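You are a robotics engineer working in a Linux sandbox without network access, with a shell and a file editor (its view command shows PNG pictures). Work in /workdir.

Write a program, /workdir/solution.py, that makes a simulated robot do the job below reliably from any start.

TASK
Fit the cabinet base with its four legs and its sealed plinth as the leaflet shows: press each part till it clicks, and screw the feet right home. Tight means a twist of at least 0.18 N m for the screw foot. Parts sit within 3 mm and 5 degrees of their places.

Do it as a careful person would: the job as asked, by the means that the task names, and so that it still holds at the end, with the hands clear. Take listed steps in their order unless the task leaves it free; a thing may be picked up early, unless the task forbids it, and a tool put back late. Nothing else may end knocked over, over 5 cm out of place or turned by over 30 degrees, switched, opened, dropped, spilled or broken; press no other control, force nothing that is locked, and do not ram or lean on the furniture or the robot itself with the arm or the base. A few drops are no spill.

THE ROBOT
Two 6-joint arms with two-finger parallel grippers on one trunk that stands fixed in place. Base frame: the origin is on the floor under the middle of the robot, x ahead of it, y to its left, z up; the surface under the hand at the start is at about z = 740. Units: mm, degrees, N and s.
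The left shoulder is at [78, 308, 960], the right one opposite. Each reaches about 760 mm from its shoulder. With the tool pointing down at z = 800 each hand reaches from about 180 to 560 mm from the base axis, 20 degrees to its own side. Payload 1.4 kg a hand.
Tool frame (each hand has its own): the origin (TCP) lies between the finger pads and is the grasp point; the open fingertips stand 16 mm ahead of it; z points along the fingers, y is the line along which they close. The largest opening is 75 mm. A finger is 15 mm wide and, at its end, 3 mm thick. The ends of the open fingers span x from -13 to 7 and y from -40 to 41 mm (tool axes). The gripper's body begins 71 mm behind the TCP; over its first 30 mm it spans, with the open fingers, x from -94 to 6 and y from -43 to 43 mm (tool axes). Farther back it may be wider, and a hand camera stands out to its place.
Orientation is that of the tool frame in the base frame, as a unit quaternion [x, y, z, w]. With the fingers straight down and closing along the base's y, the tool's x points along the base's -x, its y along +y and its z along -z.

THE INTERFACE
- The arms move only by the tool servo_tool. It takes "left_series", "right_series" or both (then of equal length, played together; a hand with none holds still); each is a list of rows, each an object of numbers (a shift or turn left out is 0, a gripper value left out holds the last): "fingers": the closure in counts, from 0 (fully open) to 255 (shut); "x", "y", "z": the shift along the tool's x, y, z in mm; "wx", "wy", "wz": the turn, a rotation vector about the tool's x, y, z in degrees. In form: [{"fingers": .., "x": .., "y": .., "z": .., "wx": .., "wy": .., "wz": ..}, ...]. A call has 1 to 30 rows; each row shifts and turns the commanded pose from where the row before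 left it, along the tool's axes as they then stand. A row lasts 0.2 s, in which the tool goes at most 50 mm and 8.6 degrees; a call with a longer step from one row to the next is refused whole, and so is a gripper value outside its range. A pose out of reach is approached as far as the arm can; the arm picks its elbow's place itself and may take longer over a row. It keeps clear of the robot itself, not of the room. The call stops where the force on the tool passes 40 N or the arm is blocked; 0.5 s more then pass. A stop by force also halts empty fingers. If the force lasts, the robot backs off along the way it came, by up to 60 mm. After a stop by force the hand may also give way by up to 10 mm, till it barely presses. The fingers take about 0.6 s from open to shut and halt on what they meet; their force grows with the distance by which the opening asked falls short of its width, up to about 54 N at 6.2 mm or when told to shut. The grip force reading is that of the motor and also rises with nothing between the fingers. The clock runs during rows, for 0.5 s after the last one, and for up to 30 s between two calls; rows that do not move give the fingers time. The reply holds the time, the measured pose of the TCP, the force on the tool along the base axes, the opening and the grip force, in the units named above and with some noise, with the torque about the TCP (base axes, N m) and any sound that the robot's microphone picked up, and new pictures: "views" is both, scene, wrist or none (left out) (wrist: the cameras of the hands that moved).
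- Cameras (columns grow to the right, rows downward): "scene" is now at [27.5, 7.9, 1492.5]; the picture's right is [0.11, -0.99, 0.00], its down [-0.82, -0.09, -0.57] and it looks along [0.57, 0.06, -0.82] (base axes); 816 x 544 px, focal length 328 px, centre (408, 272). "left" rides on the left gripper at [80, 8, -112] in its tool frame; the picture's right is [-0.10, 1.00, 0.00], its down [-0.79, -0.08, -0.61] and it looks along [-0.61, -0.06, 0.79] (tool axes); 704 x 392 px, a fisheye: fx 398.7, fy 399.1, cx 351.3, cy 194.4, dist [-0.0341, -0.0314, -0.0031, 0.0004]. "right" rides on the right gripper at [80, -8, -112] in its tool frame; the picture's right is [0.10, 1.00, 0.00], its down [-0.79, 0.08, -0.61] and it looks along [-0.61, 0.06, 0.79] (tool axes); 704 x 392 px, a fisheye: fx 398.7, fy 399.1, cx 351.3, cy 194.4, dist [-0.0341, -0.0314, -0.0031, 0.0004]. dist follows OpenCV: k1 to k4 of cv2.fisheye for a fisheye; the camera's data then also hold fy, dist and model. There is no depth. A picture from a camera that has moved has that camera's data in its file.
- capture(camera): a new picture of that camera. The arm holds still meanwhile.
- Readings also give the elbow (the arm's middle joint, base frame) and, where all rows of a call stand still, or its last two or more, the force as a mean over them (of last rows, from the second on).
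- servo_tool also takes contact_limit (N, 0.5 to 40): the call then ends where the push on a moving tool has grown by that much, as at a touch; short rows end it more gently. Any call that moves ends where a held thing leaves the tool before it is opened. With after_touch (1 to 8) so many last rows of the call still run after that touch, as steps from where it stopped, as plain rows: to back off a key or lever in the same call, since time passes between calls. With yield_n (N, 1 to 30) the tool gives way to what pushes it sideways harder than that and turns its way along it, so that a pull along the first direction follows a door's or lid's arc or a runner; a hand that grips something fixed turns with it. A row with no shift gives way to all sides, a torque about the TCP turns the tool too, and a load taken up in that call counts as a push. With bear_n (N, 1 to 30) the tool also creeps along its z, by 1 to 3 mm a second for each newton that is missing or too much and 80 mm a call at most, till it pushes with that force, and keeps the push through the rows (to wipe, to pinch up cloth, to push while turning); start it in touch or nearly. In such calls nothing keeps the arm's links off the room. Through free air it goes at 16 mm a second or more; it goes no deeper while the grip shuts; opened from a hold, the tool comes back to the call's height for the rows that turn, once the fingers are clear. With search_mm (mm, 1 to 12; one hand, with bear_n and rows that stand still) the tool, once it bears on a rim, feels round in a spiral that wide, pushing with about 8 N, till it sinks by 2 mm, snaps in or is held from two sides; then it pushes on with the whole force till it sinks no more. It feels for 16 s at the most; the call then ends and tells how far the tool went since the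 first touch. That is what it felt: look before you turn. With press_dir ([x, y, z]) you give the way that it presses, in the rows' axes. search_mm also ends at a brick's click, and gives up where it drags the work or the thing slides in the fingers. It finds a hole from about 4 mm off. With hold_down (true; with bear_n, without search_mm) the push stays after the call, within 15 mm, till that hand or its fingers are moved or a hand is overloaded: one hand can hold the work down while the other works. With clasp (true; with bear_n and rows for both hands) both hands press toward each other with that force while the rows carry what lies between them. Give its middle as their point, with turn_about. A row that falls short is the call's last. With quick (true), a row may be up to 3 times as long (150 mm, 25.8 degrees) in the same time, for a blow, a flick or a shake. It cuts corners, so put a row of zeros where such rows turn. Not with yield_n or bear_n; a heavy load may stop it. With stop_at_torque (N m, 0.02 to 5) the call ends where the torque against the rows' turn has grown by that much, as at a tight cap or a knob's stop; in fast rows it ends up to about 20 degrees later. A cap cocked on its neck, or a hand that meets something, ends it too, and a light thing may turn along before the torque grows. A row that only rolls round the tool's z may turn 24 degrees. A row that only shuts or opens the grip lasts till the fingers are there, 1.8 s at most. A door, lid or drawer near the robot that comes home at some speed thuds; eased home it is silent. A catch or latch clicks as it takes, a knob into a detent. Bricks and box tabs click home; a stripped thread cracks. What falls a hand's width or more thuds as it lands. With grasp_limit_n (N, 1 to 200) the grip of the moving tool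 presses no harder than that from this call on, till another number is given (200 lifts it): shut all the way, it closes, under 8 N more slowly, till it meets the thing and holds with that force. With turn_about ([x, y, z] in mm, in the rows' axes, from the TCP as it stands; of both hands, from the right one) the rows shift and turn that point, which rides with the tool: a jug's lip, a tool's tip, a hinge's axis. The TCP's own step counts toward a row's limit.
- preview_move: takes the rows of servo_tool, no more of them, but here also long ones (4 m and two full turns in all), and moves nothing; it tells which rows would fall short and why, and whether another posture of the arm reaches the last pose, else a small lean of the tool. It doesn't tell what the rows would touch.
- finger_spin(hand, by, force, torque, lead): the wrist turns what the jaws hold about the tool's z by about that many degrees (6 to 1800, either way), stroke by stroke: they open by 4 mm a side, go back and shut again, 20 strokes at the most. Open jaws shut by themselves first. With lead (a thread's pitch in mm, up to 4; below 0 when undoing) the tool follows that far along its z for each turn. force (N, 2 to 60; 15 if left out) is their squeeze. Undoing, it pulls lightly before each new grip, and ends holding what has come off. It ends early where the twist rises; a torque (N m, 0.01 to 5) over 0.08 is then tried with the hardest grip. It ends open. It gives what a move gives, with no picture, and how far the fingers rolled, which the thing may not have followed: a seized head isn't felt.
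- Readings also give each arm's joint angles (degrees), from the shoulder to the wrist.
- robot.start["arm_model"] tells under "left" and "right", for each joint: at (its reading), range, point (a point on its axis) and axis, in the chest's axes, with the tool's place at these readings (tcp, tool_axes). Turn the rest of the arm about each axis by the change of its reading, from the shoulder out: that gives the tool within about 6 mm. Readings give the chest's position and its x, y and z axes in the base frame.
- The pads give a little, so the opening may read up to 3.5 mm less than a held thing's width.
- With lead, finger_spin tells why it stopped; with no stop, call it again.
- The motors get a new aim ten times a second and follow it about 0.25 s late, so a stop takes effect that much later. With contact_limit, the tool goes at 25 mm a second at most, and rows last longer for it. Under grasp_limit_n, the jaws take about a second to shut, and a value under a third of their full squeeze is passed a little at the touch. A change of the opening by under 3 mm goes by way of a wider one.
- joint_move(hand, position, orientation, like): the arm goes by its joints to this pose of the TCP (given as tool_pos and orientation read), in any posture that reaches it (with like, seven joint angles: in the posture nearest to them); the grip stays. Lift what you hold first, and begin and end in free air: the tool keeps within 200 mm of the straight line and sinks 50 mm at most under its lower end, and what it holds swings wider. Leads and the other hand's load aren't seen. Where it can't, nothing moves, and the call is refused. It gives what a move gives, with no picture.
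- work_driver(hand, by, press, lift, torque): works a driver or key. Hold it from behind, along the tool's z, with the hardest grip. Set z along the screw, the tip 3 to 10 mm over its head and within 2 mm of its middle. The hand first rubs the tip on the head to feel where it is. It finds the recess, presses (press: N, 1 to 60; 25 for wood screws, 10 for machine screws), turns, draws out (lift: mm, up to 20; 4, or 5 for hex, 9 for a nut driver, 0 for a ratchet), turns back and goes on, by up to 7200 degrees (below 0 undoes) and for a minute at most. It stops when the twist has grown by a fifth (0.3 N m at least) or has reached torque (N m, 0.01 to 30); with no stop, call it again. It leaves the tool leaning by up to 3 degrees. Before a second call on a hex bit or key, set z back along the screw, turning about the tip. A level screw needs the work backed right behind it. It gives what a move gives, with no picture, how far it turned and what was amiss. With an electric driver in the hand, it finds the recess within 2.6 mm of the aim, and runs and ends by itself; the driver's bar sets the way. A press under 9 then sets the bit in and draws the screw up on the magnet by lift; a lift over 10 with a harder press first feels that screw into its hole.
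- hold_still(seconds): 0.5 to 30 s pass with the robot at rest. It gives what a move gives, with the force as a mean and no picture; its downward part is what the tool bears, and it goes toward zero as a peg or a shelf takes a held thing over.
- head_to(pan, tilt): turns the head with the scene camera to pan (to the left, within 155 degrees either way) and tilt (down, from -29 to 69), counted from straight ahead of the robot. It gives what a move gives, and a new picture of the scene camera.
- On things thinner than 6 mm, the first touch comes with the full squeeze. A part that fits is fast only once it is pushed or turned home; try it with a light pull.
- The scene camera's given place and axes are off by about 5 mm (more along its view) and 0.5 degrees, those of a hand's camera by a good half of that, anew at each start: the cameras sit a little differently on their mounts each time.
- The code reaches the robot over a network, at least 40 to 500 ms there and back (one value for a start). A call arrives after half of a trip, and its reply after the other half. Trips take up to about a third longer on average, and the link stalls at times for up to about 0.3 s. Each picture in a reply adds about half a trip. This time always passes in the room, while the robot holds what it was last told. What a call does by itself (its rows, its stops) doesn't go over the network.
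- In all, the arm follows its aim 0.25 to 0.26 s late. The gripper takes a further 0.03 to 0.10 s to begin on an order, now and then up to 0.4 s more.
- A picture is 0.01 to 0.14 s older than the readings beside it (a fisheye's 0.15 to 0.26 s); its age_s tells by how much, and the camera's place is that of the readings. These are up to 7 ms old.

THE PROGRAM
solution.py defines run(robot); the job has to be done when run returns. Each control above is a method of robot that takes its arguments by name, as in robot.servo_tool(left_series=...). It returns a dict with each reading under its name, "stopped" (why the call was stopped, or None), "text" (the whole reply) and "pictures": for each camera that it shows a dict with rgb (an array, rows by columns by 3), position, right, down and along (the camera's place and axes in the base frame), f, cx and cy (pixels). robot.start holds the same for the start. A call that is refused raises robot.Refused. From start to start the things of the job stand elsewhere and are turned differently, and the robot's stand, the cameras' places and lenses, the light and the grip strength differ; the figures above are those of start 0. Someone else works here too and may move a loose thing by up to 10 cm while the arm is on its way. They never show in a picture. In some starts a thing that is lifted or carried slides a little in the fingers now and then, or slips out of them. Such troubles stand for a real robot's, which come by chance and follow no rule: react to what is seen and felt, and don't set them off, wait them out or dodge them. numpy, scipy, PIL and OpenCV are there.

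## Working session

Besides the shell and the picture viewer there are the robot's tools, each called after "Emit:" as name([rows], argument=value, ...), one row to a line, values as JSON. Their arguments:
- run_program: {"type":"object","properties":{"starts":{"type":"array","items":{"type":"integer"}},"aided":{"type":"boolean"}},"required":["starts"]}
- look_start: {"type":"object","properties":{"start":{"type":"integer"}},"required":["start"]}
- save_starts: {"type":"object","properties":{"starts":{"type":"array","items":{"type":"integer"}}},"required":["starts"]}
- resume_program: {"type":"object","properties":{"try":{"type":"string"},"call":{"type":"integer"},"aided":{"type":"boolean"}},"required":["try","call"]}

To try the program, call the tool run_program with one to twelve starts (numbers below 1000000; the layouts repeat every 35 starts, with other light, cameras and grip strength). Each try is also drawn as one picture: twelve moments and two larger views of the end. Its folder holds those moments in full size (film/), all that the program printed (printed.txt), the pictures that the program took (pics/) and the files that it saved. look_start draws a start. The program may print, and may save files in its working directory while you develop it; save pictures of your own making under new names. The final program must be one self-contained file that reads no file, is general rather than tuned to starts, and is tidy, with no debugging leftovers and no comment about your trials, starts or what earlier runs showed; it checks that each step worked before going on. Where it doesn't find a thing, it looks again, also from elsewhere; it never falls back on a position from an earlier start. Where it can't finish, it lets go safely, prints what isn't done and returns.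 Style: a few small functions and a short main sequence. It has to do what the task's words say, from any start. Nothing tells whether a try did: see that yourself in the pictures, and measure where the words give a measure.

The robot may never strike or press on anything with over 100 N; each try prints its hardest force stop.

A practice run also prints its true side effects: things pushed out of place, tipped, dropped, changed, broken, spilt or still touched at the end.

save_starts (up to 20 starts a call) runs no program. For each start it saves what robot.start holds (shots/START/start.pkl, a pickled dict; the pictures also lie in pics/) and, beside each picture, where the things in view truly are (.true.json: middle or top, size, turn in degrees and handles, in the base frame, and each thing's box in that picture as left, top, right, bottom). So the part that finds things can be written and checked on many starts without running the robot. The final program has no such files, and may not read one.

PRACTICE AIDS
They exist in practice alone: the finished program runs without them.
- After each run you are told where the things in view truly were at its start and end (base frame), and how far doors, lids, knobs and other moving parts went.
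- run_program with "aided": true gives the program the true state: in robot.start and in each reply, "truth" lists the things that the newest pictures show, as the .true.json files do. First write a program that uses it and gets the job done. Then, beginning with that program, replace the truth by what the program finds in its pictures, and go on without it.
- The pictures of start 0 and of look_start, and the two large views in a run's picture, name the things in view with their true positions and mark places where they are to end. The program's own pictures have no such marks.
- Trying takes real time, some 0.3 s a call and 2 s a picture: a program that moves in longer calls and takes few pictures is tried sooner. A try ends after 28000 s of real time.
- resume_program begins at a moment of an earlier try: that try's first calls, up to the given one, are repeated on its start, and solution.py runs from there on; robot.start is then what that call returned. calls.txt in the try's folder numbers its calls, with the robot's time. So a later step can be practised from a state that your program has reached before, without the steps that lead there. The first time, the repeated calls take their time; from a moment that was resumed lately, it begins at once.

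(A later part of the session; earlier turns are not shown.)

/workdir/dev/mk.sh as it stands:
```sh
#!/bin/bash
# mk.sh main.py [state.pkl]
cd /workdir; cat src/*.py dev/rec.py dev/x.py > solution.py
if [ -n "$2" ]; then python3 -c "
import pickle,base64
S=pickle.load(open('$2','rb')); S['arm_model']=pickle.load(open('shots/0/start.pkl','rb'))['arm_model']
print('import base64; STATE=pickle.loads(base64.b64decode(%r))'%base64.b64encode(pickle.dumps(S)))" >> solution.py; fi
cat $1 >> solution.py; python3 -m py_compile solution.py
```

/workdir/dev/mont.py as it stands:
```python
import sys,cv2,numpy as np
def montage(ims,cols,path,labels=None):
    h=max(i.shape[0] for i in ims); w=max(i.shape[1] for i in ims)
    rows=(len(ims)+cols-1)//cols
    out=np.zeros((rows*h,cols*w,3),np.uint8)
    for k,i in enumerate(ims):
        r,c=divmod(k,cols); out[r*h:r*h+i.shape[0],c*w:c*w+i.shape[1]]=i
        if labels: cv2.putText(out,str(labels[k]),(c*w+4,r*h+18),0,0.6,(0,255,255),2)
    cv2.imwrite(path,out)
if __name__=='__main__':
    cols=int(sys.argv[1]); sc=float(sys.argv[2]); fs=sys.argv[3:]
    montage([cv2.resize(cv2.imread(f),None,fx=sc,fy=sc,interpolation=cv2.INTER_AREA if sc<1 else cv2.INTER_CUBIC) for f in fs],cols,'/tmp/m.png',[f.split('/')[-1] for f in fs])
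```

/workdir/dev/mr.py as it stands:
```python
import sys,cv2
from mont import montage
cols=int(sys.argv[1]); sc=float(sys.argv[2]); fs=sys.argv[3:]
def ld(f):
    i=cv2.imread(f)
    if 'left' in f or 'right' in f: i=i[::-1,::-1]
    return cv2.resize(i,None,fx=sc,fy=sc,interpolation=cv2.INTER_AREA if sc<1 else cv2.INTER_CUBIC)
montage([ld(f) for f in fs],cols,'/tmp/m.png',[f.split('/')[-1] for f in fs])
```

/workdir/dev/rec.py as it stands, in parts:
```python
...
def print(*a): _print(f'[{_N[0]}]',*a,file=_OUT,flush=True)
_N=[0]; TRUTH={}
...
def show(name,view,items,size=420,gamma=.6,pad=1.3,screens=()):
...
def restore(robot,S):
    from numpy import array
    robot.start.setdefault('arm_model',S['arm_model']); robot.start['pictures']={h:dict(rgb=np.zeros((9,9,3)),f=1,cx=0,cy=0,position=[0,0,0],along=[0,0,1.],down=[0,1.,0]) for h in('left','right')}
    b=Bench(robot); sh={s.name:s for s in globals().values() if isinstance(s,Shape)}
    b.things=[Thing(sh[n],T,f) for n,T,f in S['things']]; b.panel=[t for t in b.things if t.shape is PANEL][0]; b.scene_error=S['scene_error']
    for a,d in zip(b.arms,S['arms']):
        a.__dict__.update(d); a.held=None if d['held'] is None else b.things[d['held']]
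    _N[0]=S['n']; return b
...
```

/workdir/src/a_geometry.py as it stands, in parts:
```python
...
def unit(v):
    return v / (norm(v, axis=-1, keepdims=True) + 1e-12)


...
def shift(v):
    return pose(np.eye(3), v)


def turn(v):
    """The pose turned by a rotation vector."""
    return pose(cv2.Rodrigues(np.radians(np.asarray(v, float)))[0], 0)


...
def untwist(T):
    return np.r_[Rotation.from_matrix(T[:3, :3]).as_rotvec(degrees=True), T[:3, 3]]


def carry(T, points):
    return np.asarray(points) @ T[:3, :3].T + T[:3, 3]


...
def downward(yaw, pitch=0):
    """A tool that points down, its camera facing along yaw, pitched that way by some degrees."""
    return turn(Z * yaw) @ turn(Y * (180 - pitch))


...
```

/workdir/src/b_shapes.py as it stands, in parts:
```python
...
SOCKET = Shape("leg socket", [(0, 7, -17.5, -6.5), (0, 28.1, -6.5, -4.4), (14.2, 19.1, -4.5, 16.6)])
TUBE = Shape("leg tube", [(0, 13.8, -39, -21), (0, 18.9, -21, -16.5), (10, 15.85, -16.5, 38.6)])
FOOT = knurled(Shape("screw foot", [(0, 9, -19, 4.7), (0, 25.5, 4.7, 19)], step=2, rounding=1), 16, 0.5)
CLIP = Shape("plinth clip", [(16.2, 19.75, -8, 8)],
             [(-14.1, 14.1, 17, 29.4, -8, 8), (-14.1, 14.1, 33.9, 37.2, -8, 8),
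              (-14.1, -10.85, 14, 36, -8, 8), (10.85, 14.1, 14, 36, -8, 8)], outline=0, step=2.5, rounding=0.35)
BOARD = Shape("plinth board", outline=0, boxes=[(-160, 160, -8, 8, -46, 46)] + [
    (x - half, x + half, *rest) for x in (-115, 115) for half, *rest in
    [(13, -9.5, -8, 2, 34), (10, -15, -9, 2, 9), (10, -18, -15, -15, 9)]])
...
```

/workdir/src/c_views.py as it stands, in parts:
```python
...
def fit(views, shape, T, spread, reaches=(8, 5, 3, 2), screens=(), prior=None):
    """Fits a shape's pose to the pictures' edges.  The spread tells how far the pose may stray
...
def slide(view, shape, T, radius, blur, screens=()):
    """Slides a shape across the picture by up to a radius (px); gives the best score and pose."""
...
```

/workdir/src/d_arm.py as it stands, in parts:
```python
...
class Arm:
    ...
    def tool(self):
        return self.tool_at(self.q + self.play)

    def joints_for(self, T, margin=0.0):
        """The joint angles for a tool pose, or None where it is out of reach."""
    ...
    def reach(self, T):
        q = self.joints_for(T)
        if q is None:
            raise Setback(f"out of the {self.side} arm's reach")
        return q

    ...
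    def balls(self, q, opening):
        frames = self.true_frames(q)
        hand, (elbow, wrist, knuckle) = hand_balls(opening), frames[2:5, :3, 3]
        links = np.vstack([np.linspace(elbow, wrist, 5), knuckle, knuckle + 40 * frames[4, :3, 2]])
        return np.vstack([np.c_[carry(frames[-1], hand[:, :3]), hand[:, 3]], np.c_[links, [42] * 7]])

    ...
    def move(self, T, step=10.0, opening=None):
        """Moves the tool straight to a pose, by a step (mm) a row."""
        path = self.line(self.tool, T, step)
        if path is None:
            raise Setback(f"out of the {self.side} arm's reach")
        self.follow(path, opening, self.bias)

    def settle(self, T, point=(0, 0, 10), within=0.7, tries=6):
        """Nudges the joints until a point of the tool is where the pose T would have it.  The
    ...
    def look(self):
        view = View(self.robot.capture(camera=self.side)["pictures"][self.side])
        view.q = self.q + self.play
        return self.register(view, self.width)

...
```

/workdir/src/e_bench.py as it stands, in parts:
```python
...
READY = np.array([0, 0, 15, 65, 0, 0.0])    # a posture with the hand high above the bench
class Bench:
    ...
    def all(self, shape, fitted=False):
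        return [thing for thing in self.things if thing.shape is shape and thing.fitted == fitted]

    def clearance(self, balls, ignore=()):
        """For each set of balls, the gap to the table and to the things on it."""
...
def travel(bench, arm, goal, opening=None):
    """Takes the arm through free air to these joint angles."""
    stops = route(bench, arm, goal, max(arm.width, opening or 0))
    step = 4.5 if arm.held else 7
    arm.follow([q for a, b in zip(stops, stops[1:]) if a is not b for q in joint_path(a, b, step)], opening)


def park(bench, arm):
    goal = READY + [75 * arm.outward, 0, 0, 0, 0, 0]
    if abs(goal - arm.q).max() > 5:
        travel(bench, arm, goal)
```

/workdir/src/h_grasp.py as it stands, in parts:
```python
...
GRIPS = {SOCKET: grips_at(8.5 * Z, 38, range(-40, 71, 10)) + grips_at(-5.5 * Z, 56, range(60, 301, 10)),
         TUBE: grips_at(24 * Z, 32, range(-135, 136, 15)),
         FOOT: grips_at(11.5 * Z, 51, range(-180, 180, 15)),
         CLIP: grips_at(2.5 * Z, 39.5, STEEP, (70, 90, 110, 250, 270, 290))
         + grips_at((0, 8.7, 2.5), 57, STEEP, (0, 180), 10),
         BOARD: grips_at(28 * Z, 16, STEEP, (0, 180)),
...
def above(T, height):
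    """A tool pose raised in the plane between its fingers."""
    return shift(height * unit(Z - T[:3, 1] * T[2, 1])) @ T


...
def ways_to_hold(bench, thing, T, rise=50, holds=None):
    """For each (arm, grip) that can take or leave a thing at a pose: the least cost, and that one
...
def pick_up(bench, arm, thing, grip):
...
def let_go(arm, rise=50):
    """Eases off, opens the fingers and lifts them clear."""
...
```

```bash
cd /workdir && sed -e 's/  */ /g; s/\[ /[/g' runs/014_start6/log.txt | cut -c1-190 | sed -e 's/own \[[^]]*\]//' | grep -v 'push [369] ' | head -190
```

```text
[48] calib [1.8 1.9 1.1 1.4 2.4 2.4 2.2 1.5 1.1 1.8 1.3 1.3 1.5 1.7 1. 2. 2.4 1.6 1.5 1.4] [-0. -0. -90.4 471.6 3.9 758. ]
[48] plan 31.46402894608424 pitch 20.0
[50] pick leg socket left [540.2 379.5 757. ] 0.53 [0.3 0.5 -0. -0.4 1.1 -1.1]
[55] inhand 0.65 [0.1 -0.4 -0. -0.5 0. -0.2] 36.9
[57] inhand 0.62 [-0.1 -0.2 -0. 0.2 -0. -0.2] 36.9
[57] panel 0.82 [-0.2 0. -0. 0.2 0.3 -0. ] [-20.8 48. -15.9 38.8 -4.3 4.9]
[58] dip [0. 0.] [-1.3 1. -2.2]  rot [-0. 0.2 0.3] F [2.1 -0.5 5.3]
[59] dip [0. 0.] [1.2 -1.7 -2.2]  rot [-0.1 -0.3 0.1] F [-0.8 -0.4 1.9]
[60] dip [0. 0.] [-1.2 0.5 -2.4]  rot [-0.3 -0. 0.2] F [0.6 -0.5 4.4]
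[63] push 5 [-0.6 1. 8.4]  rot [-0.2 -0.1 0.2] F [-0.6 0.4 5.5]
[64] inhand 0.64 [0.2 0.2 0. -0.3 0. 0.2] 36.9
[65] dip [-0.8 0.7] [-1.2 1.1 -2. ]  rot [-0.2 0.3 0.1] F [0.6 0.9 4.7]
[68] push 5 [-0.2 1.8 8.6]  rot [-0.2 0.2 0.3] F [1.6 -0.3 6.4]
[69] inhand 0.62 [0.1 0. 0. 0. 0. -0. ] 36.9
[70] dip [0.1 -1.5] [1.2 -0.8 -7.4]  rot [0.1 0.1 0.2] F [0.5 0. 0.8]
[73] >> ['heard: snap'] None
[74] relaxed [2.2 1.6 -2. ]  rot [0.2 -0.3 0.4] F [-0.3 0. 0.7]
[79] true ([([522.0, 118.0, 765.0], 60.0, 0)], [([477.0, 3.0], -90.0)])
[80] plan 26.87241363210347 pitch 10.0
[83] pick leg socket right [361.6 -293.4 771. ] 0.66 [0.1 -0.1 0. 2.9 -0.8 -0.6]
[88] inhand 0.56 [-0. -0.4 -0. 1.4 0.1 0.9] 36.9
[90] inhand 0.63 [-0.1 0.1 -0. 0.2 0. -0.3] 36.9
[90] panel 0.9 [-0.2 0.1 -0.1 -0.6 0.9 0.3] [23.2 54.9 -30.3 51.6 1. -6. ]
[91] dip [0. 0.] [-1.6 -0.4 -2.4]  rot [0.1 0. -0.1] F [1.6 -0.5 3.7]
[92] dip [0. 0.] [1.8 0.4 -6. ]  rot [-0.1 -0.2 -0.1] F [0.3 0. 1.5]
[94] >> ['heard: snap'] None
[95] relaxed [2.3 -1.2 -1.7]  rot [-0.2 -0.5 -0.3] F [0.5 1.5 0.7]
[100] true ([([521.0, -112.0, 765.0], -60.0, 0)], [([477.0, 3.0], -90.0)])
[101] plan 33.34513622145881 pitch 30.0
[105] pick leg tube left [285.2 -205.8 786. ] 0.67 [0.1 -0.7 0. 3.2 0.3 -1.8]
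[113] inhand 0.51 [0.3 0.1 -0. -0.7 0.1 2.7] 30.9
[115] inhand 0.58 [-0. 0.1 0. 0.5 0.1 -0.3] 30.9
[115] panel 0.87 [-0.3 0. -0.2 -0.1 0.4 -0.2] [-19.4 34.9 -5.2 31.2 -6.5 5. ]
[116] dip [0. 0.] [-2. 1.6 -6.8]  rot [-0.1 0.3 0.3] F [0.6 0.9 2.7]
[118] >> ['heard: snap'] None
[119] relaxed [1.4 1.1 -0.3]  rot [0.2 -0.4 0.1] F [-1.7 0.6 -0.5]
[124] true ([([522.0, 118.0, 803.0], -59.0, 0)], [([477.0, 3.0], -90.0)])
[125] plan 26.797510234100656 pitch 15.0
[128] pick leg tube right [365.2 -208.4 786. ] 0.7 [0.1 -0.5 0. 1.4 -0.9 -1.1]
[134] inhand 0.49 [0.2 0.1 0. 1. 0. 1.5] 30.2
[136] inhand 0.56 [0.1 -0.1 0. 0.1 0.1 0. ] 30.2
[136] panel 0.87 [-0.3 0.1 0. -0.6 0.7 0.2] [23.1 45.2 -27.7 53.2 1.3 -6.2]
[137] dip [0. 0.] [-1.7 0.2 -7.7]  rot [0.2 0.3 -0. ] F [0.5 -1.7 0.7]
[141] >> ['heard: snap'] None
[142] relaxed [0.5 -1. -1.4]  rot [-0. -0.1 -0.2] F [-0.7 -0.9 0.3]
[147] true ([([521.0, -112.0, 803.0], -75.0, 0)], [([477.0, 3.0], -90.0)])
[148] plan 46.99284225205137 pitch 30.0
[151] pick plinth clip left [497.7 242.5 773. ] 0.77 [-0.1 0.3 0.5 1.5 2.1 -0.3]
[159] inhand 0.58 [0.1 -0.1 1.2 -0.6 1.7 -1. ] 37.7
[161] inhand 0.53 [-0.6 -0.5 -4.3 0.3 -0.9 0.8] 37.7
[161] panel 0.89 [-0.3 -0. 0.1 -0.6 1.7 -0.3] [-24.8 37.8 -13.2 42.9 19.9 -43.5]
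[162] dip [0. 0.] [-0.7 0.2 -6.1]  rot [0.4 -0.3 0. ] F [0.2 0.9 1. ]
[167] push 12 [-1.4 2.2 -2.3]  rot [-0.1 -0. 0.3] F [1.7 -0.9 11.9]
[168] push 16 [-2.7 2.4 -3.2]  rot [-0.4 -0.1 0.2] F [0.7 -0.3 15.1]
[169] push 20 [-4.1 1.9 -4.4]  rot [-0.6 -0.1 0.1] F [0.2 0.3 18.8]
[170] push 24 [-5.3 3.4 -6.1]  rot [-1.1 0.2 0.1] F [-1. 0.5 22.2]
[171] relaxed [-0.4 2.1 -1.1]  rot [0.2 -0.3 0.3] F [-1.8 1.2 3.6]
[176] true ([([531.0, 119.0, 794.0], -86.0, 0)], [([477.0, 3.0], -90.0)])
[177] plan 55.39715097292003 pitch 50.0
[180] pick plinth clip right [435.4 -200.4 773. ] 0.75 [-0.4 0.5 0.8 -2.3 -0.5 -0.8]
[186] inhand 0.62 [-0.3 0.1 1.5 0.5 -0.2 -0.3] 55.8
[188] inhand 0.67 [0.5 1. -0.7 -1.1 -0. -0.6] 55.8
[188] panel 0.9 [-0. -0. -0. -0.6 1.6 -0.9] [17.2 45. -26.5 56.3 27.9 -67.7]
[189] dip [0. 0.] [-1.5 -0.4 -0.4]  rot [-0.2 0.3 -0.3] F [2.6 -1.1 6.8]
[190] dip [0. 0.] [1.1 0.2 -0.5]  rot [-0. 0.2 -0.3] F [2.5 0.3 6.7]
[191] dip [0. 0.] [-0. -0.6 -0.5]  rot [-0.1 -0. -0.2] F [3.3 -0.2 6.9]
[194] push 5 [-0.2 -2. 54.6]  rot [0. 0. -0.3] F [0.8 -0.1 5.2]
[195] inhand 0.69 [0.5 -1.3 0. 0.3 0.1 -0.3] 55.8
[196] dip [-0.8 0.7] [-1.2 2.4 -6.7]  rot [0. 0.2 -0.2] F [1.2 0. 1.1]
[201] push 12 [-2.1 1.7 -3.9]  rot [-0.3 -0.2 0.4] F [2.4 0.8 11.8]
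[202] push 16 [-3.4 1.3 -5.2]  rot [-0.5 -0.3 0.4] F [0.1 0.4 14.6]
[203] push 20 [-4.2 1. -6.5]  rot [-0.7 -0.5 0.4] F [0.1 1. 17.6]
[204] push 24 [-6.3 0.6 -8.9]  rot [-1.1 -0.7 0.6] F [1.8 1.1 20.6]
[205] relaxed [-1.3 1.5 -1.9]  rot [-0.1 0. 0.4] F [-1.4 -1.2 2.9]
[210] true ([([530.0, -112.0, 794.0], -90.0, 0)], [([477.0, 3.0], -90.0)])
[211] plan 31.54504963093038 pitch 15.0
[213] pick screw foot right [441.6 -296.9 762. ] 0.79 [-0.3 -0.3 -10.7 2.7 -0.2 -0.5]
[219] inhand 0.71 [0.3 0.1 -10.6 -0.7 0.1 -1.6] 50.1
[221] inhand 0.71 [0. -0.3 -0.1 0.5 0.2 -0.4] 50.1
[221] panel 0.93 [-0.2 0.1 -0. -0.8 0.9 0.3] [23.1 46.7 -35.7 60.1 -0. -1.8]
[223] dip [0. 0.] [0.4 0. -3.2]  rot [0.1 -0. -0. ] F [3. 1.1 6.4]
[226] push 5 [0.7 -1.7 19. ]  rot [0.2 -0.1 -0.2] F [2.6 1.3 7.4]
[227] inhand 0.62 [-0.1 -0.5 0. 0. -0. 0.1] 50.1
[228] dip [-0.8 0.7] [0.2 -0.6 -3.3]  rot [-0.1 -0.3 0.2] F [4.8 1.6 7.1]
[229] dip [-0.8 0.7] [-1.8 -1.3 -2.7]  rot [-0.2 -0.4 0. ] F [2.4 1.6 6.8]
[230] dip [-0.8 0.7] [-1.2 2.3 -1.5]  rot [-0.1 -0. 0. ] F [2.1 0.9 6.9]
[233] push 5 [-0.5 1.4 20.6]  rot [0.1 -0.2 0.2] F [1.5 0.7 8.1]
[234] inhand 0.61 [0.2 -1.6 0. 0.4 0.1 -0. ] 50.1
[235] dip [0.1 -1.5] [-1.9 -1.6 -3. ]  rot [-0.3 0.5 -0. ] F [4.5 1.2 4. ]
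[236] dip [0.1 -1.5] [-1. -1.5 -3. ]  rot [-0.1 0.4 0.1] F [4.9 2.3 4.4]
[237] dip [0.1 -1.5] [3.4 -1.1 -1.3]  rot [0.1 -0.3 -0.3] F [4.2 2. 4. ]
[240] push 5 [2.7 -1.2 19.8]  rot [0.2 -0.5 -0.2] F [-0.7 -0.4 4.3]
[241] inhand 0.62 [0.2 -1.2 -0.2 0.4 0.1 -0.2] 50.1
[241] the screw foot does not go in
[244] push 5 [3.6 -1.4 20.7]  rot [0.3 -1. -0.2] F [-2.1 -0.8 4. ]
[245] push 5 [3.6 -1.4 20.7]  rot [0.3 -1. -0.2] F [-2.5 -0.8 4. ]
[246] ([([524.0, -114.0, 861.0], -64.0, 0)], [([476.0, 2.0], -91.0)])
[246] range -88 72
[247] turn 72 [4.9 3.5 21.1]  rot [1.2 0.5 0.1] F [-1.2 -0.5 2.1]
[248] 50.1 lead [-0.1 1.6 0.7 1.5 -1.2 0.6] [0.05, -0.01, 0.06] ([([526.0, -107.0, 861.0], -136.0, 2)], [([476.0, 2.0], -91.0)])
[255] grip [-2.1 -0.9 20.5]  rot [0.6 -0.8 -0. ] F [-3.1 -0.5 0. ]
[256] 50.3 lead [0.1 -0.5 -0.3 -0.4 0.3 -0.1] [0.01, -0.11, 0.0] ([([520.0, -114.0, 860.0], -136.0, 0)], [([476.0, 2.0], -91.0)])
[257] turn 156 [-3. -1.9 17.5]  rot [0.2 0.6 0.1] F [2.5 0.6 3.4]
[258] 50.2 lead [0.5 0.6 0.4 0.1 -0.8 0.7] [0.1, 0.07, 0.07] ([([520.0, -114.0, 858.0], 140.0, 0)], [([476.0, 2.0], -91.0)])
[259] turn 234 [-2.5 -1.5 16.3]  rot [-0.4 0.8 -0. ] F [-4.2 -3.9 1.3]
[260] 50.2 lead [0.7 1.9 -0.3 0.8 -1.2 0.7] [0.39, -0.38, 0.05] ([([520.0, -113.0, 857.0], 62.0, 0)], [([476.0, 2.0], -91.0)])
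[266] grip [-1.6 -1.7 19.7]  rot [0.6 -0.9 0.1] F [-1.1 0.1 1. ]
[267] 50.5 lead [0.2 0.5 -0.1 -0.5 0.2 0.2] [-0.07, 0.03, -0.03] ([([520.0, -114.0, 857.0], 62.0, 0)], [([476.0, 2.0], -91.0)])
[268] turn 318 [-3.4 -2.5 17.1]  rot [0.3 0.9 0.1] F [1.5 -0.3 2.4]
[269] 50.5 lead [0.6 0.3 0.9 -0.5 -0.9 0.8] [0.15, -0.03, 0.06] ([([520.0, -114.0, 856.0], -22.0, 0)], [([476.0, 2.0], -91.0)])
[270] turn 396 [-2.5 -0.6 16.4]  rot [-0.4 1.1 -0.1] F [-4.5 -2.5 1.1]
[271] 50.4 lead [0.7 1.7 0.2 0.5 -1.5 0.7] [0.45, -0.48, 0.05] ([([520.0, -113.0, 855.0], -101.0, 0)], [([476.0, 2.0], -91.0)])
[277] grip [-1.9 -0.6 17.8]  rot [0.9 -1. 0.3] F [0.1 0.5 1.6]
[278] 50.6 lead [0.2 0.1 0.8 -1. 0.2 0.3] [0.0, -0.09, -0.04] ([([520.0, -114.0, 855.0], -101.0, 0)], [([476.0, 2.0], -91.0)])
[279] turn 480 [-2.3 -2. 15.5]  rot [0.4 0.6 0.4] F [1.5 0.3 3.6]
[280] 50.6 lead [0.6 0.5 0.6 -0. -1.1 1.1] [0.1, -0.05, 0.04] ([([520.0, -114.0, 854.0], 175.0, 0)], [([476.0, 2.0], -91.0)])
[281] turn 558 [-2.2 -2. 14.1]  rot [-0.6 0.9 0.1] F [-6.7 -3.9 0.8]
[282] 50.5 lead [0.8 1.5 0.5 0.3 -1.3 1. ] [0.44, -0.57, 0.1] ([([520.0, -113.0, 853.0], 97.0, 0)], [([476.0, 2.0], -91.0)])
[289] grip [-2.6 -0.7 7.7]  rot [0.9 -0.9 -0.4] F [-2.5 -0.9 -0.1]
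[290] 50.4 lead [0.7 -0.8 0.8 -0.7 0.3 0.6] [0.01, -0.12, 0.01] ([([520.0, -114.0, 853.0], 97.0, 0)], [([476.0, 2.0], -90.0)])
[291] turn 642 [-2.5 -1.9 4.9]  rot [0.6 0.9 0.5] F [0.5 0. 1.5]
[292] 50.4 lead [0.7 -0. 1.4 -0.7 -1.3 1.2] [0.23, 0.0, 0.09] ([([520.0, -113.0, 852.0], 14.0, 0)], [([476.0, 2.0], -90.0)])
[293] turn 720 [-2.3 -2.2 3.4]  rot [-0.7 1. 0.2] F [-5.1 -2. 1.1]
[294] 50.3 lead [0.8 1.4 0.6 0.2 -1.3 1.2] [0.26, -0.44, 0.07] ([([520.0, -114.0, 851.0], -65.0, 0)], [([476.0, 2.0], -90.0)])
[301] grip [-2.7 0.8 7.6]  rot [0.8 0.2 0.3] F [-0.1 -0.4 0.1]
[302] 50.0 lead [0.6 -1.4 1.1 -1. -0.2 0.6] [0.02, -0.05, 0.03] ([([520.0, -114.0, 851.0], -65.0, 0)], [([476.0, 2.0], -90.0)])
[303] turn 804 [0.5 -1.2 5.2]  rot [0.3 0.3 0.4] F [1.9 0.7 3.2]
[304] 50.0 lead [0.6 0. 1.4 -0.1 -1. 1.1] [0.19, 0.01, 0.06] ([([520.0, -113.0, 849.0], -149.0, 0)], [([476.0, 2.0], -90.0)])
[305] turn 882 [-0.8 -4.1 4. ]  rot [-0.7 0.1 0.1] F [-3.5 -2.9 1.9]
[306] 50.0 lead [0.7 1.4 0.6 0.3 -0.5 0.9] [0.26, -0.23, 0.07] ([([520.0, -113.0, 848.0], 133.0, 0)], [([476.0, 2.0], -90.0)])
[313] grip [-2.6 1.6 6.6]  rot [0.6 -0.1 0.3] F [0. -0.4 0.1]
[314] 50.2 lead [0.6 -1.7 1.5 -1.3 0.3 0.8] [0.07, -0.18, -0.01] ([([520.0, -114.0, 848.0], 133.0, 0)], [([476.0, 2.0], -90.0)])
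[315] turn 966 [0. -1.3 3.5]  rot [0.2 0.5 0.5] F [-1.1 -0.7 2.3]
[316] 50.2 lead [0.5 -0.1 1.6 -0.3 -0.9 1.1] [0.0, 0.04, 0.04] ([([520.0, -114.0, 847.0], 49.0, 0)], [([476.0, 2.0], -90.0)])
[317] turn 1044 [-0.7 -4.5 2.5]  rot [-0.7 0.3 0.1] F [-3.3 -2.9 2.7]
[318] 50.1 lead [0.8 1.4 0.7 0.2 -0.7 1.1] [0.27, -0.12, 0.07] ([([520.0, -113.0, 846.0], -29.0, 0)], [([476.0, 2.0], -90.0)])
[325] grip [-2. 1.3 7.5]  rot [0.4 -0.1 0.2] F [2.8 0.9 -0.2]
[326] 50.5 lead [0.7 -1.4 1.5 -1.3 0.3 0.6] [0.03, 0.04, -0.01] ([([520.0, -114.0, 846.0], -29.0, 0)], [([476.0, 2.0], -90.0)])
[327] turn 1128 [0.5 -2. 4.8]  rot [0.2 0.6 0.4] F [-2.6 -2.3 2.1]
[328] 50.5 lead [0.6 -0.4 2.2 -0.8 -0.9 1.2] [0.17, -0.13, 0.08] ([([520.0, -113.0, 845.0], -112.0, 0)], [([476.0, 2.0], -90.0)])
[329] turn 1206 [-0.5 -4. 3.9]  rot [-0.6 0.6 0. ] F [-4.2 -3.5 1.6]
[330] 50.5 lead [0.9 1.3 0.9 0.1 -0.9 1.1] [0.42, -0.39, 0.04] ([([520.0, -113.0, 844.0], 169.0, 0)], [([476.0, 2.0], -90.0)])
[337] grip [-1.8 1.2 4. ]  rot [0.2 -0.1 0.1] F [2.2 0.7 -0.3]
[338] 50.6 lead [0.8 -1.8 1.7 -1.4 0.3 0.8] [0.04, -0.07, -0.01] ([([521.0, -114.0, 844.0], 170.0, 0)], [([476.0, 2.0], -90.0)])
[339] turn 1290 [0.9 -1.9 1.2]  rot [0.2 0.6 0.5] F [1.9 -0.2 1.4]
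[340] 50.6 lead [0.6 -0.5 2.2 -0.8 -0.9 1.2] [0.06, -0.04, 0.08] ([([521.0, -113.0, 843.0], 86.0, 0)], [([476.0, 2.0], -90.0)])
[341] turn 1368 [-0.4 -4. -0.2]  rot [-0.8 0.5 0.1] F [-4.8 -3.2 2. ]
[342] 50.6 lead [0.9 0.9 1.5 -0.3 -0.8 1.1] [0.39, -0.45, 0.09] ([([521.0, -113.0, 842.0], 8.0, 0)], [([476.0, 2.0], -90.0)])
[349] grip [-1.1 1. 3. ]  rot [-0.1 -0. 0.1] F [1. -0.1 -0.2]
[350] 50.3 lead [0.9 -1.7 1.7 -1.5 0. 0.8] [0.0, -0.05, 0.03] ([([521.0, -114.0, 842.0], 8.0, 0)], [([477.0, 2.0], -90.0)])
[351] turn 1452 [1.6 -2. 0.9]  rot [-0. 0.4 0.6] F [1.3 0.2 2.7]
[352] 50.4 lead [0.6 -0.4 2.2 -0.7 -0.7 1.3] [0.07, 0.06, 0.05] ([([521.0, -114.0, 840.0], -76.0, 0)], [([477.0, 2.0], -90.0)])
[353] >> ['stopped in row 12 (right hand): the torque grew by the amount asked; the commanded pose is now the measured one'] stopped in row 12 (right hand): the torque grew by the amount ask
[353] the right arm was stopped: stopped in row 12 (right hand): the torque grew by the amount asked; the commanded pose is now the measured one
[353] stop 1530 [1.6 -4.2 0.8]  rot [-0.7 0.4 17.2] F [0.2 -0.3 0.2]
[354] 50.4 lead [0. 0. 0. 0. 0. 0.] [0.07, -0.05, -0.03] ([([521.0, -114.0, 840.0], -137.0, 0)], [([477.0, 2.0], -90.0)])
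[355] real 852.180526971817 cpu 16.565935293 pics 94
```

```bash
cd /workdir && cat > dev/lg.sh <<'E'
#!/bin/bash
# lg.sh run from to
awk -v a=${2:-0} -v b=${3:-99999} '{n=$1; gsub(/[][]/,"",n); if ($1 !~ /^\[[0-9]+\]$/) n=last; last=n; if (n+0>=a && n+0<=b) print}' /workdir/runs/$1/log.txt | sed -e 's/  */ /g; s/\[ /[/g; s/ \]/]/g; s/own \[[^]]*\]//; s/\.0,/,/g; s/\.0\]/]/g' | cut -c1-${W:-170}
E
chmod +x dev/lg.sh; dev/lg.sh 014_start2 49 150 | grep -v 'push [369] \|plan\|pick' | sed 's/ rot .*//' ; echo; dev/lg.sh 014_start17 49 275 | grep -v 'push [369] \|plan\|pick\|push 1\|push 20' | sed 's/ rot .*//'
```

```text
[55] inhand 0.63 [0.2 2.4 0. 1.2 -0.1 0.7] 36.9
[57] inhand 0.62 [0.1 -0.5 0. 0.5 -0.1 -0.4] 36.9
[57] panel 0.88 [-0. -0.1 -0.2 0. 0.7 -0.1] [-30.7 43.8 -9.1 51.5 -0.8 -3.4]
[58] dip [0. 0.] [0.3 -0.4 -7.5] 
[61] >> ['heard: snap'] None
[62] relaxed [0.6 1.3 -1.] 
[67] true ([([411, 93, 765], 155, 0)], [([377, -26], -85.0)])
[76] inhand 0.58 [-0.2 1.1 -0. 1.7 -0.2 0.6] 36.9
[78] inhand 0.59 [-0.1 -0.3 -0. 0.5 0. -0.7] 36.9
[78] panel 0.85 [-0.1 0.2 -0. -0.2 0.4 0.5] [24.3 43.6 -8.4 51.9 0.5 2.2]
[79] dip [0. 0.] [0.4 1.4 -3.7] 
[80] dip [0. 0.] [-0.7 -0.9 -2.5] 
[81] dip [0. 0.] [-1.3 -0.2 -2.6] 
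[84] push 5 [-0.4 -1.5 8.2] 
[85] inhand 0.58 [0. 0. -0. -0.2 -0. 0.3] 36.9
[86] dip [-0.8 0.7] [0.4 1.2 -7.8] 
[89] >> ['heard: snap'] None
[90] relaxed [1.7 -0.8 -2.] 
[95] true ([([431, -136, 765], -69, 0)], [([377, -26], -85.0)])
[106] inhand 0.59 [-0.1 -0.1 -0. 0.3 -0.1 0.4] 30.0
[108] inhand 0.55 [-0.1 0.1 -0. 0.1 -0. -0.2] 30.0
[108] panel 0.85 [-0.1 0. -0.2 -0.4 -0.3 -0.5] [-30.6 42.8 -22.8 69.1 -0.9 -3.2]
[109] dip [0. 0.] [0. -0.5 -6.8] 
[113] >> ['heard: snap'] None
[114] relaxed [1.3 1.4 -0.7] 
[119] true ([([411, 93, 803], -101, 0)], [([377, -26], -85.0)])
[129] inhand 0.55 [-0.1 0.2 -0. -0.5 -0.3 -0.5] 30.0
[131] inhand 0.4 [0.6 -5.2 -0. 0.2 0.1 1.6] 30.0
[131] panel 0.8 [-0.1 0.1 0. -0.4 0. 0.8] [24.3 40.5 -18.8 66.2 0. 2.1]
[132] dip [0. 0.] [0.5 0. -3.1] 
[135] push 5 [2.1 -1.8 20.1] 
[136] inhand 0.38 [0.1 -0.1 -0. 0. 0.1 0.] 30.0
[137] dip [-0.8 0.7] [-1.5 0.4 -2.7] 
[140] push 5 [0.3 -2.4 20.4] 
[141] inhand 0.38 [0.1 -0.1 -0. -0.3 0. 0.8] 30.0
[142] dip [0.1 -1.5] [0.8 -0.5 -2.3] 
[143] dip [0.1 -1.5] [0.1 -3.1 -1.8] 
[144] dip [0.1 -1.5] [0.6 -0.5 -2.2] 
[147] push 5 [1.6 -0.7 21.2] 
[148] inhand 0.4 [0.2 0.1 -0. 0.2 0.1 -0.5] 30.0
[149] dip [1.2 1.5] [1.3 0.7 -3.] 

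[49] calib [2. 2.1 2.4 1.2 1.2 1.1 2.2 0.8 1.2 0.9 0.9 1.5 1.7 1.9 2.3 0.9 2.4 1.6 1. 0.9] [0. 0. -89.7 396.9 12. 758.]
[57] inhand 0.61 [0.1 1.6 0. 1.1 -0.2 -0.1] 36.8
[59] inhand 0.59 [0.1 -0.2 0. 0.7 -0.1 -0.6] 36.8
[59] panel 0.84 [-0.1 -0.1 0. 0. 0.6 -0.6] [-24.1 48.8 -17.4 58.2 -2.8 4.3]
[60] dip [0. 0.] [0.3 -0.5 -3.8] 
[63] >> ['heard: snap'] None
[63] push 5 [1.1 1.1 -1.7] 
[64] relaxed [1.2 1. -1.1] 
[69] true ([([443, 125, 765], -150, 0)], [([398, 10], -90.0)])
[78] inhand 0.6 [-0.2 0.5 -0. 0.9 0.1 1.] 36.8
[80] inhand 0.59 [0. -0.5 -0. 0.2 -0.1 -0.3] 36.8
[80] panel 0.9 [-0.1 0.1 0.1 -0.2 0.9 0.1] [27. 52. -23.1 61. 1.9 -4.2]
[81] dip [0. 0.] [0.3 1.3 -3.7] 
[82] dip [0. 0.] [-1.3 -1.2 -2.4] 
[83] dip [0. 0.] [0.8 0.4 -7.6] 
[85] >> ['heard: snap'] None
[86] relaxed [1.2 -1.8 -2.4] 
[91] true ([([444, -105, 765], -60, 0)], [([398, 10], -90.0)])
[101] inhand 0.58 [-0.5 0.1 -0. -0.5 -0.4 0.3] 29.9
[103] inhand 0.52 [-0. -0.1 -0. 0.2 -0. -0.2] 29.9
[103] panel 0.82 [-0.1 0. 0.1 0.4 -0.1 -0.6] [-24.2 47.4 -30.5 74. -2.1 3.9]
[104] dip [0. 0.] [-1.7 -1.3 -7.9] 
[107] >> ['heard: snap'] None
[108] relaxed [1.2 1.1 -1.9] 
[113] true ([([443, 125, 803], -105, 0)], [([398, 10], -90.0)])
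[123] inhand 0.55 [0.1 -0. -0. 0.6 0.1 -1.4] 30.1
[125] inhand 0.53 [0.2 0.1 -0. 0.1 -0. -0.2] 30.1
[125] panel 0.81 [-0.1 0. 0. 0.3 0.3 0.3] [23.2 47.1 -30.2 73.7 1.4 37.]
[126] dip [0. 0.] [-0.3 -0.4 -7.7] 
[129] >> ['heard: snap'] None
[130] relaxed [1.1 -1.3 -2.2] 
[135] true ([([444, -105, 803], -120, 0)], [([398, 10], -90.0)])
[147] inhand 0.7 [-0.2 0.6 -4.8 0.2 -0.3 1.3] 37.5
[149] inhand 0.64 [0.1 -0. -1.1 -0. 0.1 0.] 37.5
[149] panel 0.87 [-0.1 0.1 0.1 0.2 0.3 -0.5] [-22.4 46.2 -28.8 73. -2.8 -9.]
[150] dip [0. 0.] [0.1 -0.7 -5.9] 
[158] push 24 [1.4 2.2 -4.3] 
[159] relaxed [1.4 2.2 -2.2] 
[164] true ([([451, 126, 794], -89, 0)], [([398, 10], -90.0)])
[175] inhand 0.78 [0. -0.4 0.2 -1.1 -0.1 1.5] 55.9
[177] inhand 0.69 [-0.2 -0.1 0.3 -0.9 -0. -1.3] 55.9
[177] panel 0.88 [0. -0.1 0. 0.1 0.6 0.1] [30.8 45.2 -26.3 71.5 2. -60.2]
[178] dip [0. 0.] [-0.2 0.7 -7.6] 
[186] push 24 [-1.2 0.3 -5.5] 
[187] relaxed [-0.5 0.7 -2.9] 
[192] true ([([451, -105, 794], -90, 0)], [([398, 10], -90.0)])
[203] inhand 0.68 [0.3 0.3 11.1 -1.2 0.1 -2.6] 50.1
[205] inhand 0.7 [-0.1 -0.4 0.2 0.6 -0.1 -0.5] 50.1
[205] panel 0.83 [-0.1 0. 0.1 0.5 1.2 0.4] [27. 31.8 -10.8 53.9 -1.3 6.7]
[207] dip [0. 0.] [0.8 0.5 -3.7] 
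[208] dip [0. 0.] [-2.4 -3.6 -3.6] 
[209] dip [0. 0.] [1.1 2.2 -2.1] 
[212] push 5 [1.3 1. 20.8] 
[213] inhand 0.61 [-0.1 -1.6 0.3 0.5 -0.1 -0.1] 49.9
[214] dip [-0.8 0.7] [-0.7 0.7 -2.] 
[217] push 5 [0.5 -1. 20.7] 
[218] inhand 0.6 [0.2 0.2 0.2 -0.1 0. 0.1] 49.9
[219] dip [0.1 -1.5] [-0.7 -2.2 -3.5] 
[220] >> ['heard: pop'] None
[220] dip [0.1 -1.5] [-1.9 -3.4 -3.2] 
[221] dip [0.1 -1.5] [-1.6 -3.1 -3.] 
[224] push 5 [-2.2 -2.9 19.1] 
[225] inhand 0.58 [-0.5 -1.2 0.3 0.2 -0.1 0.1] 49.9
[225] the screw foot does not go in
[228] push 5 [-1.1 -4.5 18.9] 
[229] push 5 [-1.2 -4.4 18.8] 
[230] ([([442, -109, 860], -71, 1)], [([396, 4], -90.0)])
[230] range -88 96
[231] turn 84 [-1.8 -4.8 19.4] 
[232] 49.9 lead [-0.2 1.6 0.3 -0.5 0.3 0.5] [0.05, 0.01, 0.09] ([([443, -110, 860], -155, 1)], [([396, 4], -90.0)])
[233] turn 96 [-2.8 -3.9 19.3] 
[234] 49.9 lead [0.2 1.7 0. -0.6 1. 0.7] [-0.07, -0.04, 0.04] ([([443, -110, 859], -167, 1)], [([396, 4], -90.0)])
[240] grip [0.2 -1.2 20.5] 
[241] 50.6 lead [-0. 0.7 0.3 -0.6 0.3 -0.3] [-0.01, -0.01, 0.02] ([([446, -109, 861], -167, 3)], [([396, 4], -90.0)])
[242] turn 180 [0.7 -5.5 18.9] 
[243] 50.6 lead [0.4 0.2 1. -0.7 0.5 0.8] [-0.03, -0.04, 0.03] ([([444, -111, 860], 109, 2)], [([396, 4], -90.0)])
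[244] turn 264 [-4.2 -6.8 19.1] 
[245] 50.6 lead [0.4 1.9 -0.2 -0.4 0.4 0.6] [-0.02, 0.01, 0.03] ([([440, -110, 860], 26, 1)], [([396, 4], -90.0)])
[246] turn 282 [-5.6 -5.1 19.] 
[247] 50.6 lead [0.3 1.9 -0.3 -0.8 0.7 0.6] [-0.07, -0.03, 0.03] ([([439, -109, 860], 8, 2)], [([396, 4], -90.0)])
[253] grip [-1.1 -0.1 22.1] 
[254] 51.1 lead [-0. 0.9 -0. -0.4 0.3 0.] [0, 0.02, -0.01] ([([445, -109, 861], 9, 3)], [([396, 4], -90.0)])
[255] turn 366 [1.7 -4.5 20.5] 
[256] 51.1 lead [0.3 0.1 1.1 -0.5 0.6 0.7] [-0.06, 0, 0] ([([444, -112, 860], -76, 2)], [([396, 4], -90.0)])
[257] turn 450 [-3.5 -8.1 20.9] 
[258] 51.1 lead [0.5 1.8 -0.1 -0.6 0.5 0.6] [-0.03, -0.05, 0.04] ([([440, -110, 860], -159, 1)], [([396, 4], -90.0)])
[259] turn 468 [-5.3 -5.8 20.5] 
[260] 50.8 lead [0.3 1.7 -0.1 -0.9 0.8 0.7] [-0.04, -0.02, 0.08] ([([439, -108, 860], -177, 2)], [([396, 4], -90.0)])
[265] grip [-1.8 -0.6 25.] 
[266] 50.8 lead [-0.1 0.8 -0.3 -0.3 0.1 -0.4] [0, -0.01, 0] ([([445, -110, 861], -176, 2)], [([396, 4], -90.0)])
[267] turn 552 [0.7 -4.3 23.3] 
[268] 50.8 lead [0.3 0. 1.2 -0.7 0.4 0.6] [-0.06, -0.01, 0.03] ([([443, -111, 860], 100, 1)], [([396, 4], -90.0)])
[269] turn 636 [-2.7 -7.1 23.7] 
[270] 50.8 lead [0.4 1.8 -0. -0.4 0.6 0.7] [-0.04, -0.02, 0.02] ([([440, -110, 860], 16, 1)], [([396, 4], -90.0)])
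[271] turn 654 [-3.8 -5.7 23.5] 
[272] 50.6 lead [0.3 1.7 0. -0.7 1. 0.9] [-0.08, 0, 0.06] ([([440, -108, 860], -2, 2)], [([396, 4], -90.0)])
```

```bash
cd /workdir/dev && R=../runs/014_start2; ls $R/pics | sed -n 38,52p | tr '\n' ' '; python3 mr.py 4 0.8 $R/d0129_h.jpg $R/d0131_h.jpg $R/d0131_t.jpg $R/d0136_h.jpg ../runs/014_start6/d0159_h.jpg ../runs/014_start6/d0161_h.jpg ../runs/014_start6/d0221_t.jpg ../runs/014_start6/d0227_h.jpg
```

```text
047_right.png 049_right.json 049_right.png 052_right.json 052_right.png 054_right.json 054_right.png 057_right.json 057_right.png 059_right.json 059_right.png 065_left.json 065_left.png 071_left.json 071_left.png 
```

View /tmp/m.png

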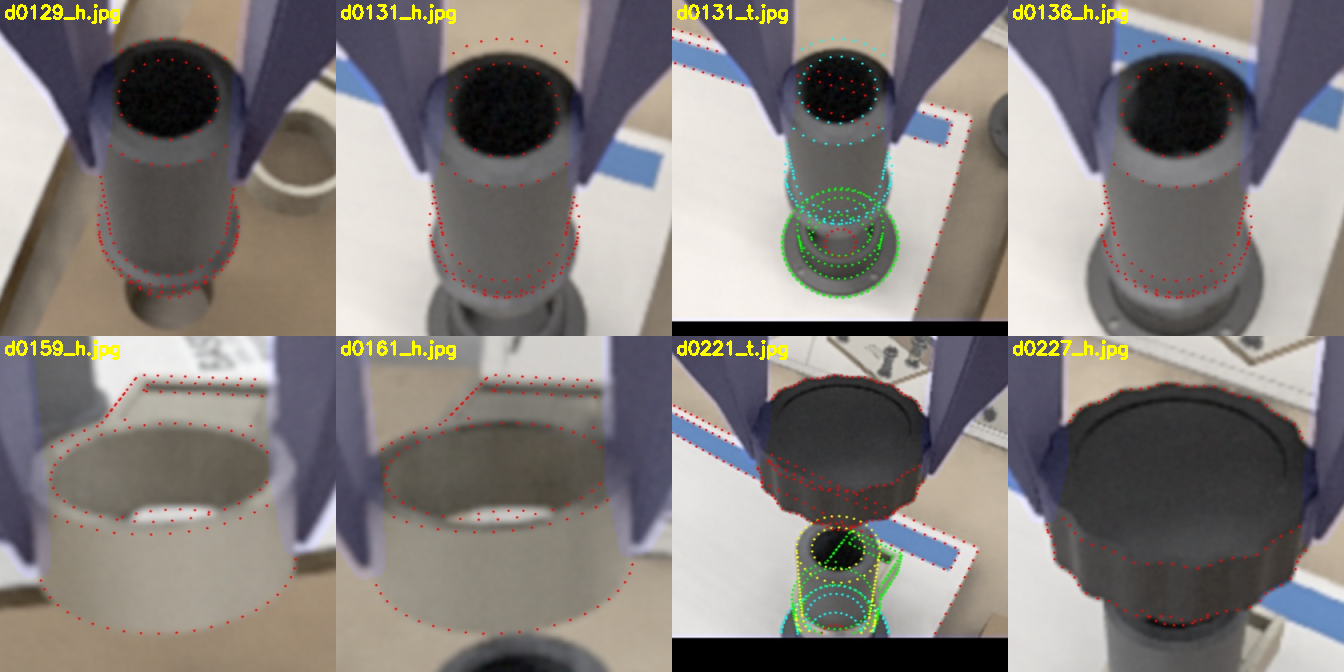

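```bash
cd /workdir && cat > dev/m4.py <<'E'
@harness
def run(robot):
    b=restore(robot,STATE); L,R=b.arms; P=np.array([430,-20,930.])
    for shape in (TUBE,SOCKET,FOOT,CLIP,BOARD):
        c=[(cost,t,T,h) for t in b.all(shape) for h,(cost,T) in ways_to_hold(b,t,t.T,holds=[(R,g) for g in GRIPS[shape] if g.cost<1]).items()]
        cost,t,t.T,(a,g)=min(c,key=lambda c:c[0]+(50 if c[1].at[2] in (757,779,759) else 0)); pick_up(b,R,t,g); home=t.T
        if shape is BOARD:
            R.move(above(R.tool,80)); poses=[shift([440,-70,900])@turn(Z*y) for y in (180,215,250,275)]
        else: poses=[shift(P)@downward(y)@inv(g.T) for y in ((90,) if shape is not CLIP else (90,20))]
        for T in poses:
          try:
            travel(b,R,R.reach(T@inv(R.grip))); R.look(); t.T=R.tool@R.grip
            at=t.at if shape is not BOARD else max(carry(t.T,[(115,-12,0),(-115,-12,0)]),key=lambda p:p[1])
            for yaw,p,d in ((-55,50,200),(-75,55,200),(-75,65,210)) if shape is not BOARD else ((-70,55,250),(-60,25,250)):
                C=downward(yaw,p); C=shift(at)@C@shift(d*unit(np.array([0.5,0,-0.87]))-L.mount[:3,3])
                try: travel(b,L,L.reach(C),75); v=L.look(); print(shape.name,'view',_N[0],untwist(t.T).tolist()); F=fit([v],shape,slide(v,shape,t.T,30,1.5)[1],(1,1,1,5,5,5)); show('s',v,[(shape,F.T)])
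                except Setback as e: print(e)
            travel(b,L,READY+[10,0,0,0,0,0])
          except Setback as e: print(e)
        T=home@inv(R.grip); travel(b,R,R.reach(above(T,60))); R.move(above(T,24),5); R.settle(above(T,24)); R.move(above(T,2),4); let_go(R)
    park(b,R)
    S=shift([383,481,748])@turn(Z*152)
    for e in (-150,150,0):
        at=carry(S,[e,0,0])
        for yaw in (-60,-30,10,50,90,150):
          for p,d in ((35,230),(0,200)):
            C=downward(yaw,p); C=shift(at)@C@shift(d*unit(np.array([0.36,0,-0.93]))-L.mount[:3,3]); q=L.joints_for(C,3)
            if q is not None and b.clearance(L.balls(q,75))>20:
                try: travel(b,L,q); L.look(); print('strip',e,yaw,p)
                except Setback as x: print(x)
E
dev/mk.sh dev/m4.py runs/008_start15/state0049.pkl
```

```text
(no output)
```

Emit:
resume_program(try="008_start15", call=49, aided=true)

```text
start 15: the program ran to its end; ended at 408 s after 173 calls; force stops 0; side effects: none; picture: runs/015_start15/film.png
truly, at the start (base frame, mm): cabinet base panel middle [373.0, -37.0, 749.0], turned -91.0 degrees; plinth clip middle [462.0, 184.0, 773.0], turned 80.0 degrees; plinth clip middle [464.0, -290.0, 773.0], turned -110.0 degrees; plinth board middle [398.0, -465.0, 792.0], turned -179.0 degrees; leg socket middle [442.0, 346.0, 757.0], turned 179.0 degrees; leg tube middle [275.0, 180.0, 786.0], turned -90.0 degrees; screw foot middle [701.0, 257.0, 759.0], turned -157.0 degrees; leg socket middle [251.0, -340.0, 771.0], turned -98.0 degrees; leg tube middle [264.0, -256.0, 786.0], turned -98.0 degrees; screw foot middle [562.0, -286.0, 760.0], turned -161.0 degrees; leg socket middle [586.0, 29.0, 757.0], turned -18.0 degrees;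 leg tube middle [284.0, 348.0, 779.0], turned -92.0 degrees; screw foot middle [515.0, 265.0, 762.0], turned -90.0 degrees; leg socket middle [375.0, -548.0, 757.0], turned -13.0 degrees; leg tube middle [704.0, -289.0, 779.0], turned 74.0 degrees; screw foot middle [489.0, -375.0, 762.0], turned -98.0 degrees
truly, at the end (base frame, mm): cabinet base panel middle [373.0, -37.0, 749.0], turned -91.0 degrees; plinth clip middle [462.0, 184.0, 773.0], turned 80.0 degrees; plinth clip middle [464.0, -291.0, 773.0], turned -109.0 degrees; plinth board middle [398.0, -466.0, 792.0], turned -179.0 degrees; leg socket middle [442.0, 346.0, 757.0], turned 179.0 degrees; leg tube middle [275.0, 180.0, 786.0], turned -90.0 degrees; screw foot middle [701.0, 257.0, 759.0], turned -157.0 degrees; leg socket middle [251.0, -340.0, 771.0], turned -98.0 degrees; leg tube middle [263.0, -256.0, 786.0], turned -98.0 degrees; screw foot middle [562.0, -286.0, 760.0], turned -161.0 degrees; leg socket middle [586.0, 29.0, 757.0], turned -18.0 degrees; leg tube middle [284.0, 348.0, 779.0], turned -92.0 degrees; screw foot middle [515.0, 265.0, 762.0], turned -90.0 degrees; leg socket middle [374.0, -547.0, 757.0], turned -12.0 degrees; leg tube middle [704.0, -289.0, 779.0], turned 74.0 degrees; screw foot middle [489.0, -373.0, 762.0], turned -106.0 degrees
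```

```bash
cd /workdir/dev && R=../runs/015_start15; W=70 ./lg.sh 015_start15 | tr '\n' ';' | cut -c1-2500; ls $R/*_s.jpg | wc -l; python3 mr.py 6 0.6 $R/*_s.jpg
```

```text
[51] pick leg tube right [256.5 -260. 786.] 0.66 [-0.2 -0.2 0. -1.9 1.;[57] inhand 0.6 [0. 0. -0. -0.2 -0.2 1.7] 30.0;[57] out of the right arm's reach;[71] pick leg socket right [367.2 -552.1 757.] 0.62 [0.3 -2.3 -0. -2.4;[76] inhand 0.63 [0.4 2.3 0. 0.4 -0.1 -0.] 37.0;[82] leg socket view 82 [0.2558741928623922, -1.842292763906827, 89.70;[84] leg socket view 84 [0.2558741928623922, -1.842292763906827, 89.70;[86] leg socket view 86 [0.2558741928623922, -1.842292763906827, 89.70;[102] pick screw foot right [481.3 -379.2 762.] 0.73 [-0.7 2.3 9.9 -2.;[107] inhand 0.73 [-0. 0.4 10. 0.1 -0.1 -0.5] 50.2;[107] out of the right arm's reach;[119] pick plinth clip right [448.4 -291.3 773.] 0.83 [0.4 0.1 -1.1 0.;[126] inhand 0.68 [0.3 -0. 5.9 -0.4 1.6 1.2] 37.6;[126] out of the right arm's reach;[126] out of the right arm's reach;[135] pick plinth board right [390.3 -474.1 792.] 0.76 [0.6 -0.3 -0.9 ;[142] inhand 0.88 [-0.4 1.8 -0.1 0.2 -0.3 2.7] 15.8;[143] out of the right arm's reach;[143] out of the right arm's reach;[143] out of the right arm's reach;[147] plinth board view 147 [-0.7371261792804908, 1.6203699414345027, ;[149] plinth board view 149 [-0.7371261792804908, 1.6203699414345027, ;[165] strip -150 -60 35;[167] strip -150 -60 0;[169] strip -150 -30 35;[171] strip -150 -30 0;[173] strip -150 10 35;[175] strip -150 10 0;[177] strip -150 50 35;[179] strip -150 50 0;[181] strip -150 90 35;[183] strip -150 90 0;[185] strip 150 -60 0;[187] strip 150 -30 35;[189] strip 150 -30 0;[191] strip 150 10 35;[193] strip 150 10 0;[195] strip 150 50 0;[197] strip 150 90 35;[199] strip 150 90 0;[201] strip 150 150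 0;[204] strip 0 -60 35;[206] strip 0 -60 0;[208] strip 0 -30 35;[210] strip 0 -30 0;[212] strip 0 10 0;[214] strip 0 50 35;[216] strip 0 50 0;[218] strip 0 90 35;[220] strip 0 90 0;[222] strip 0 150 0;[222] real 328.4467089176178 cpu 4.33083553 pics 46;
5
```

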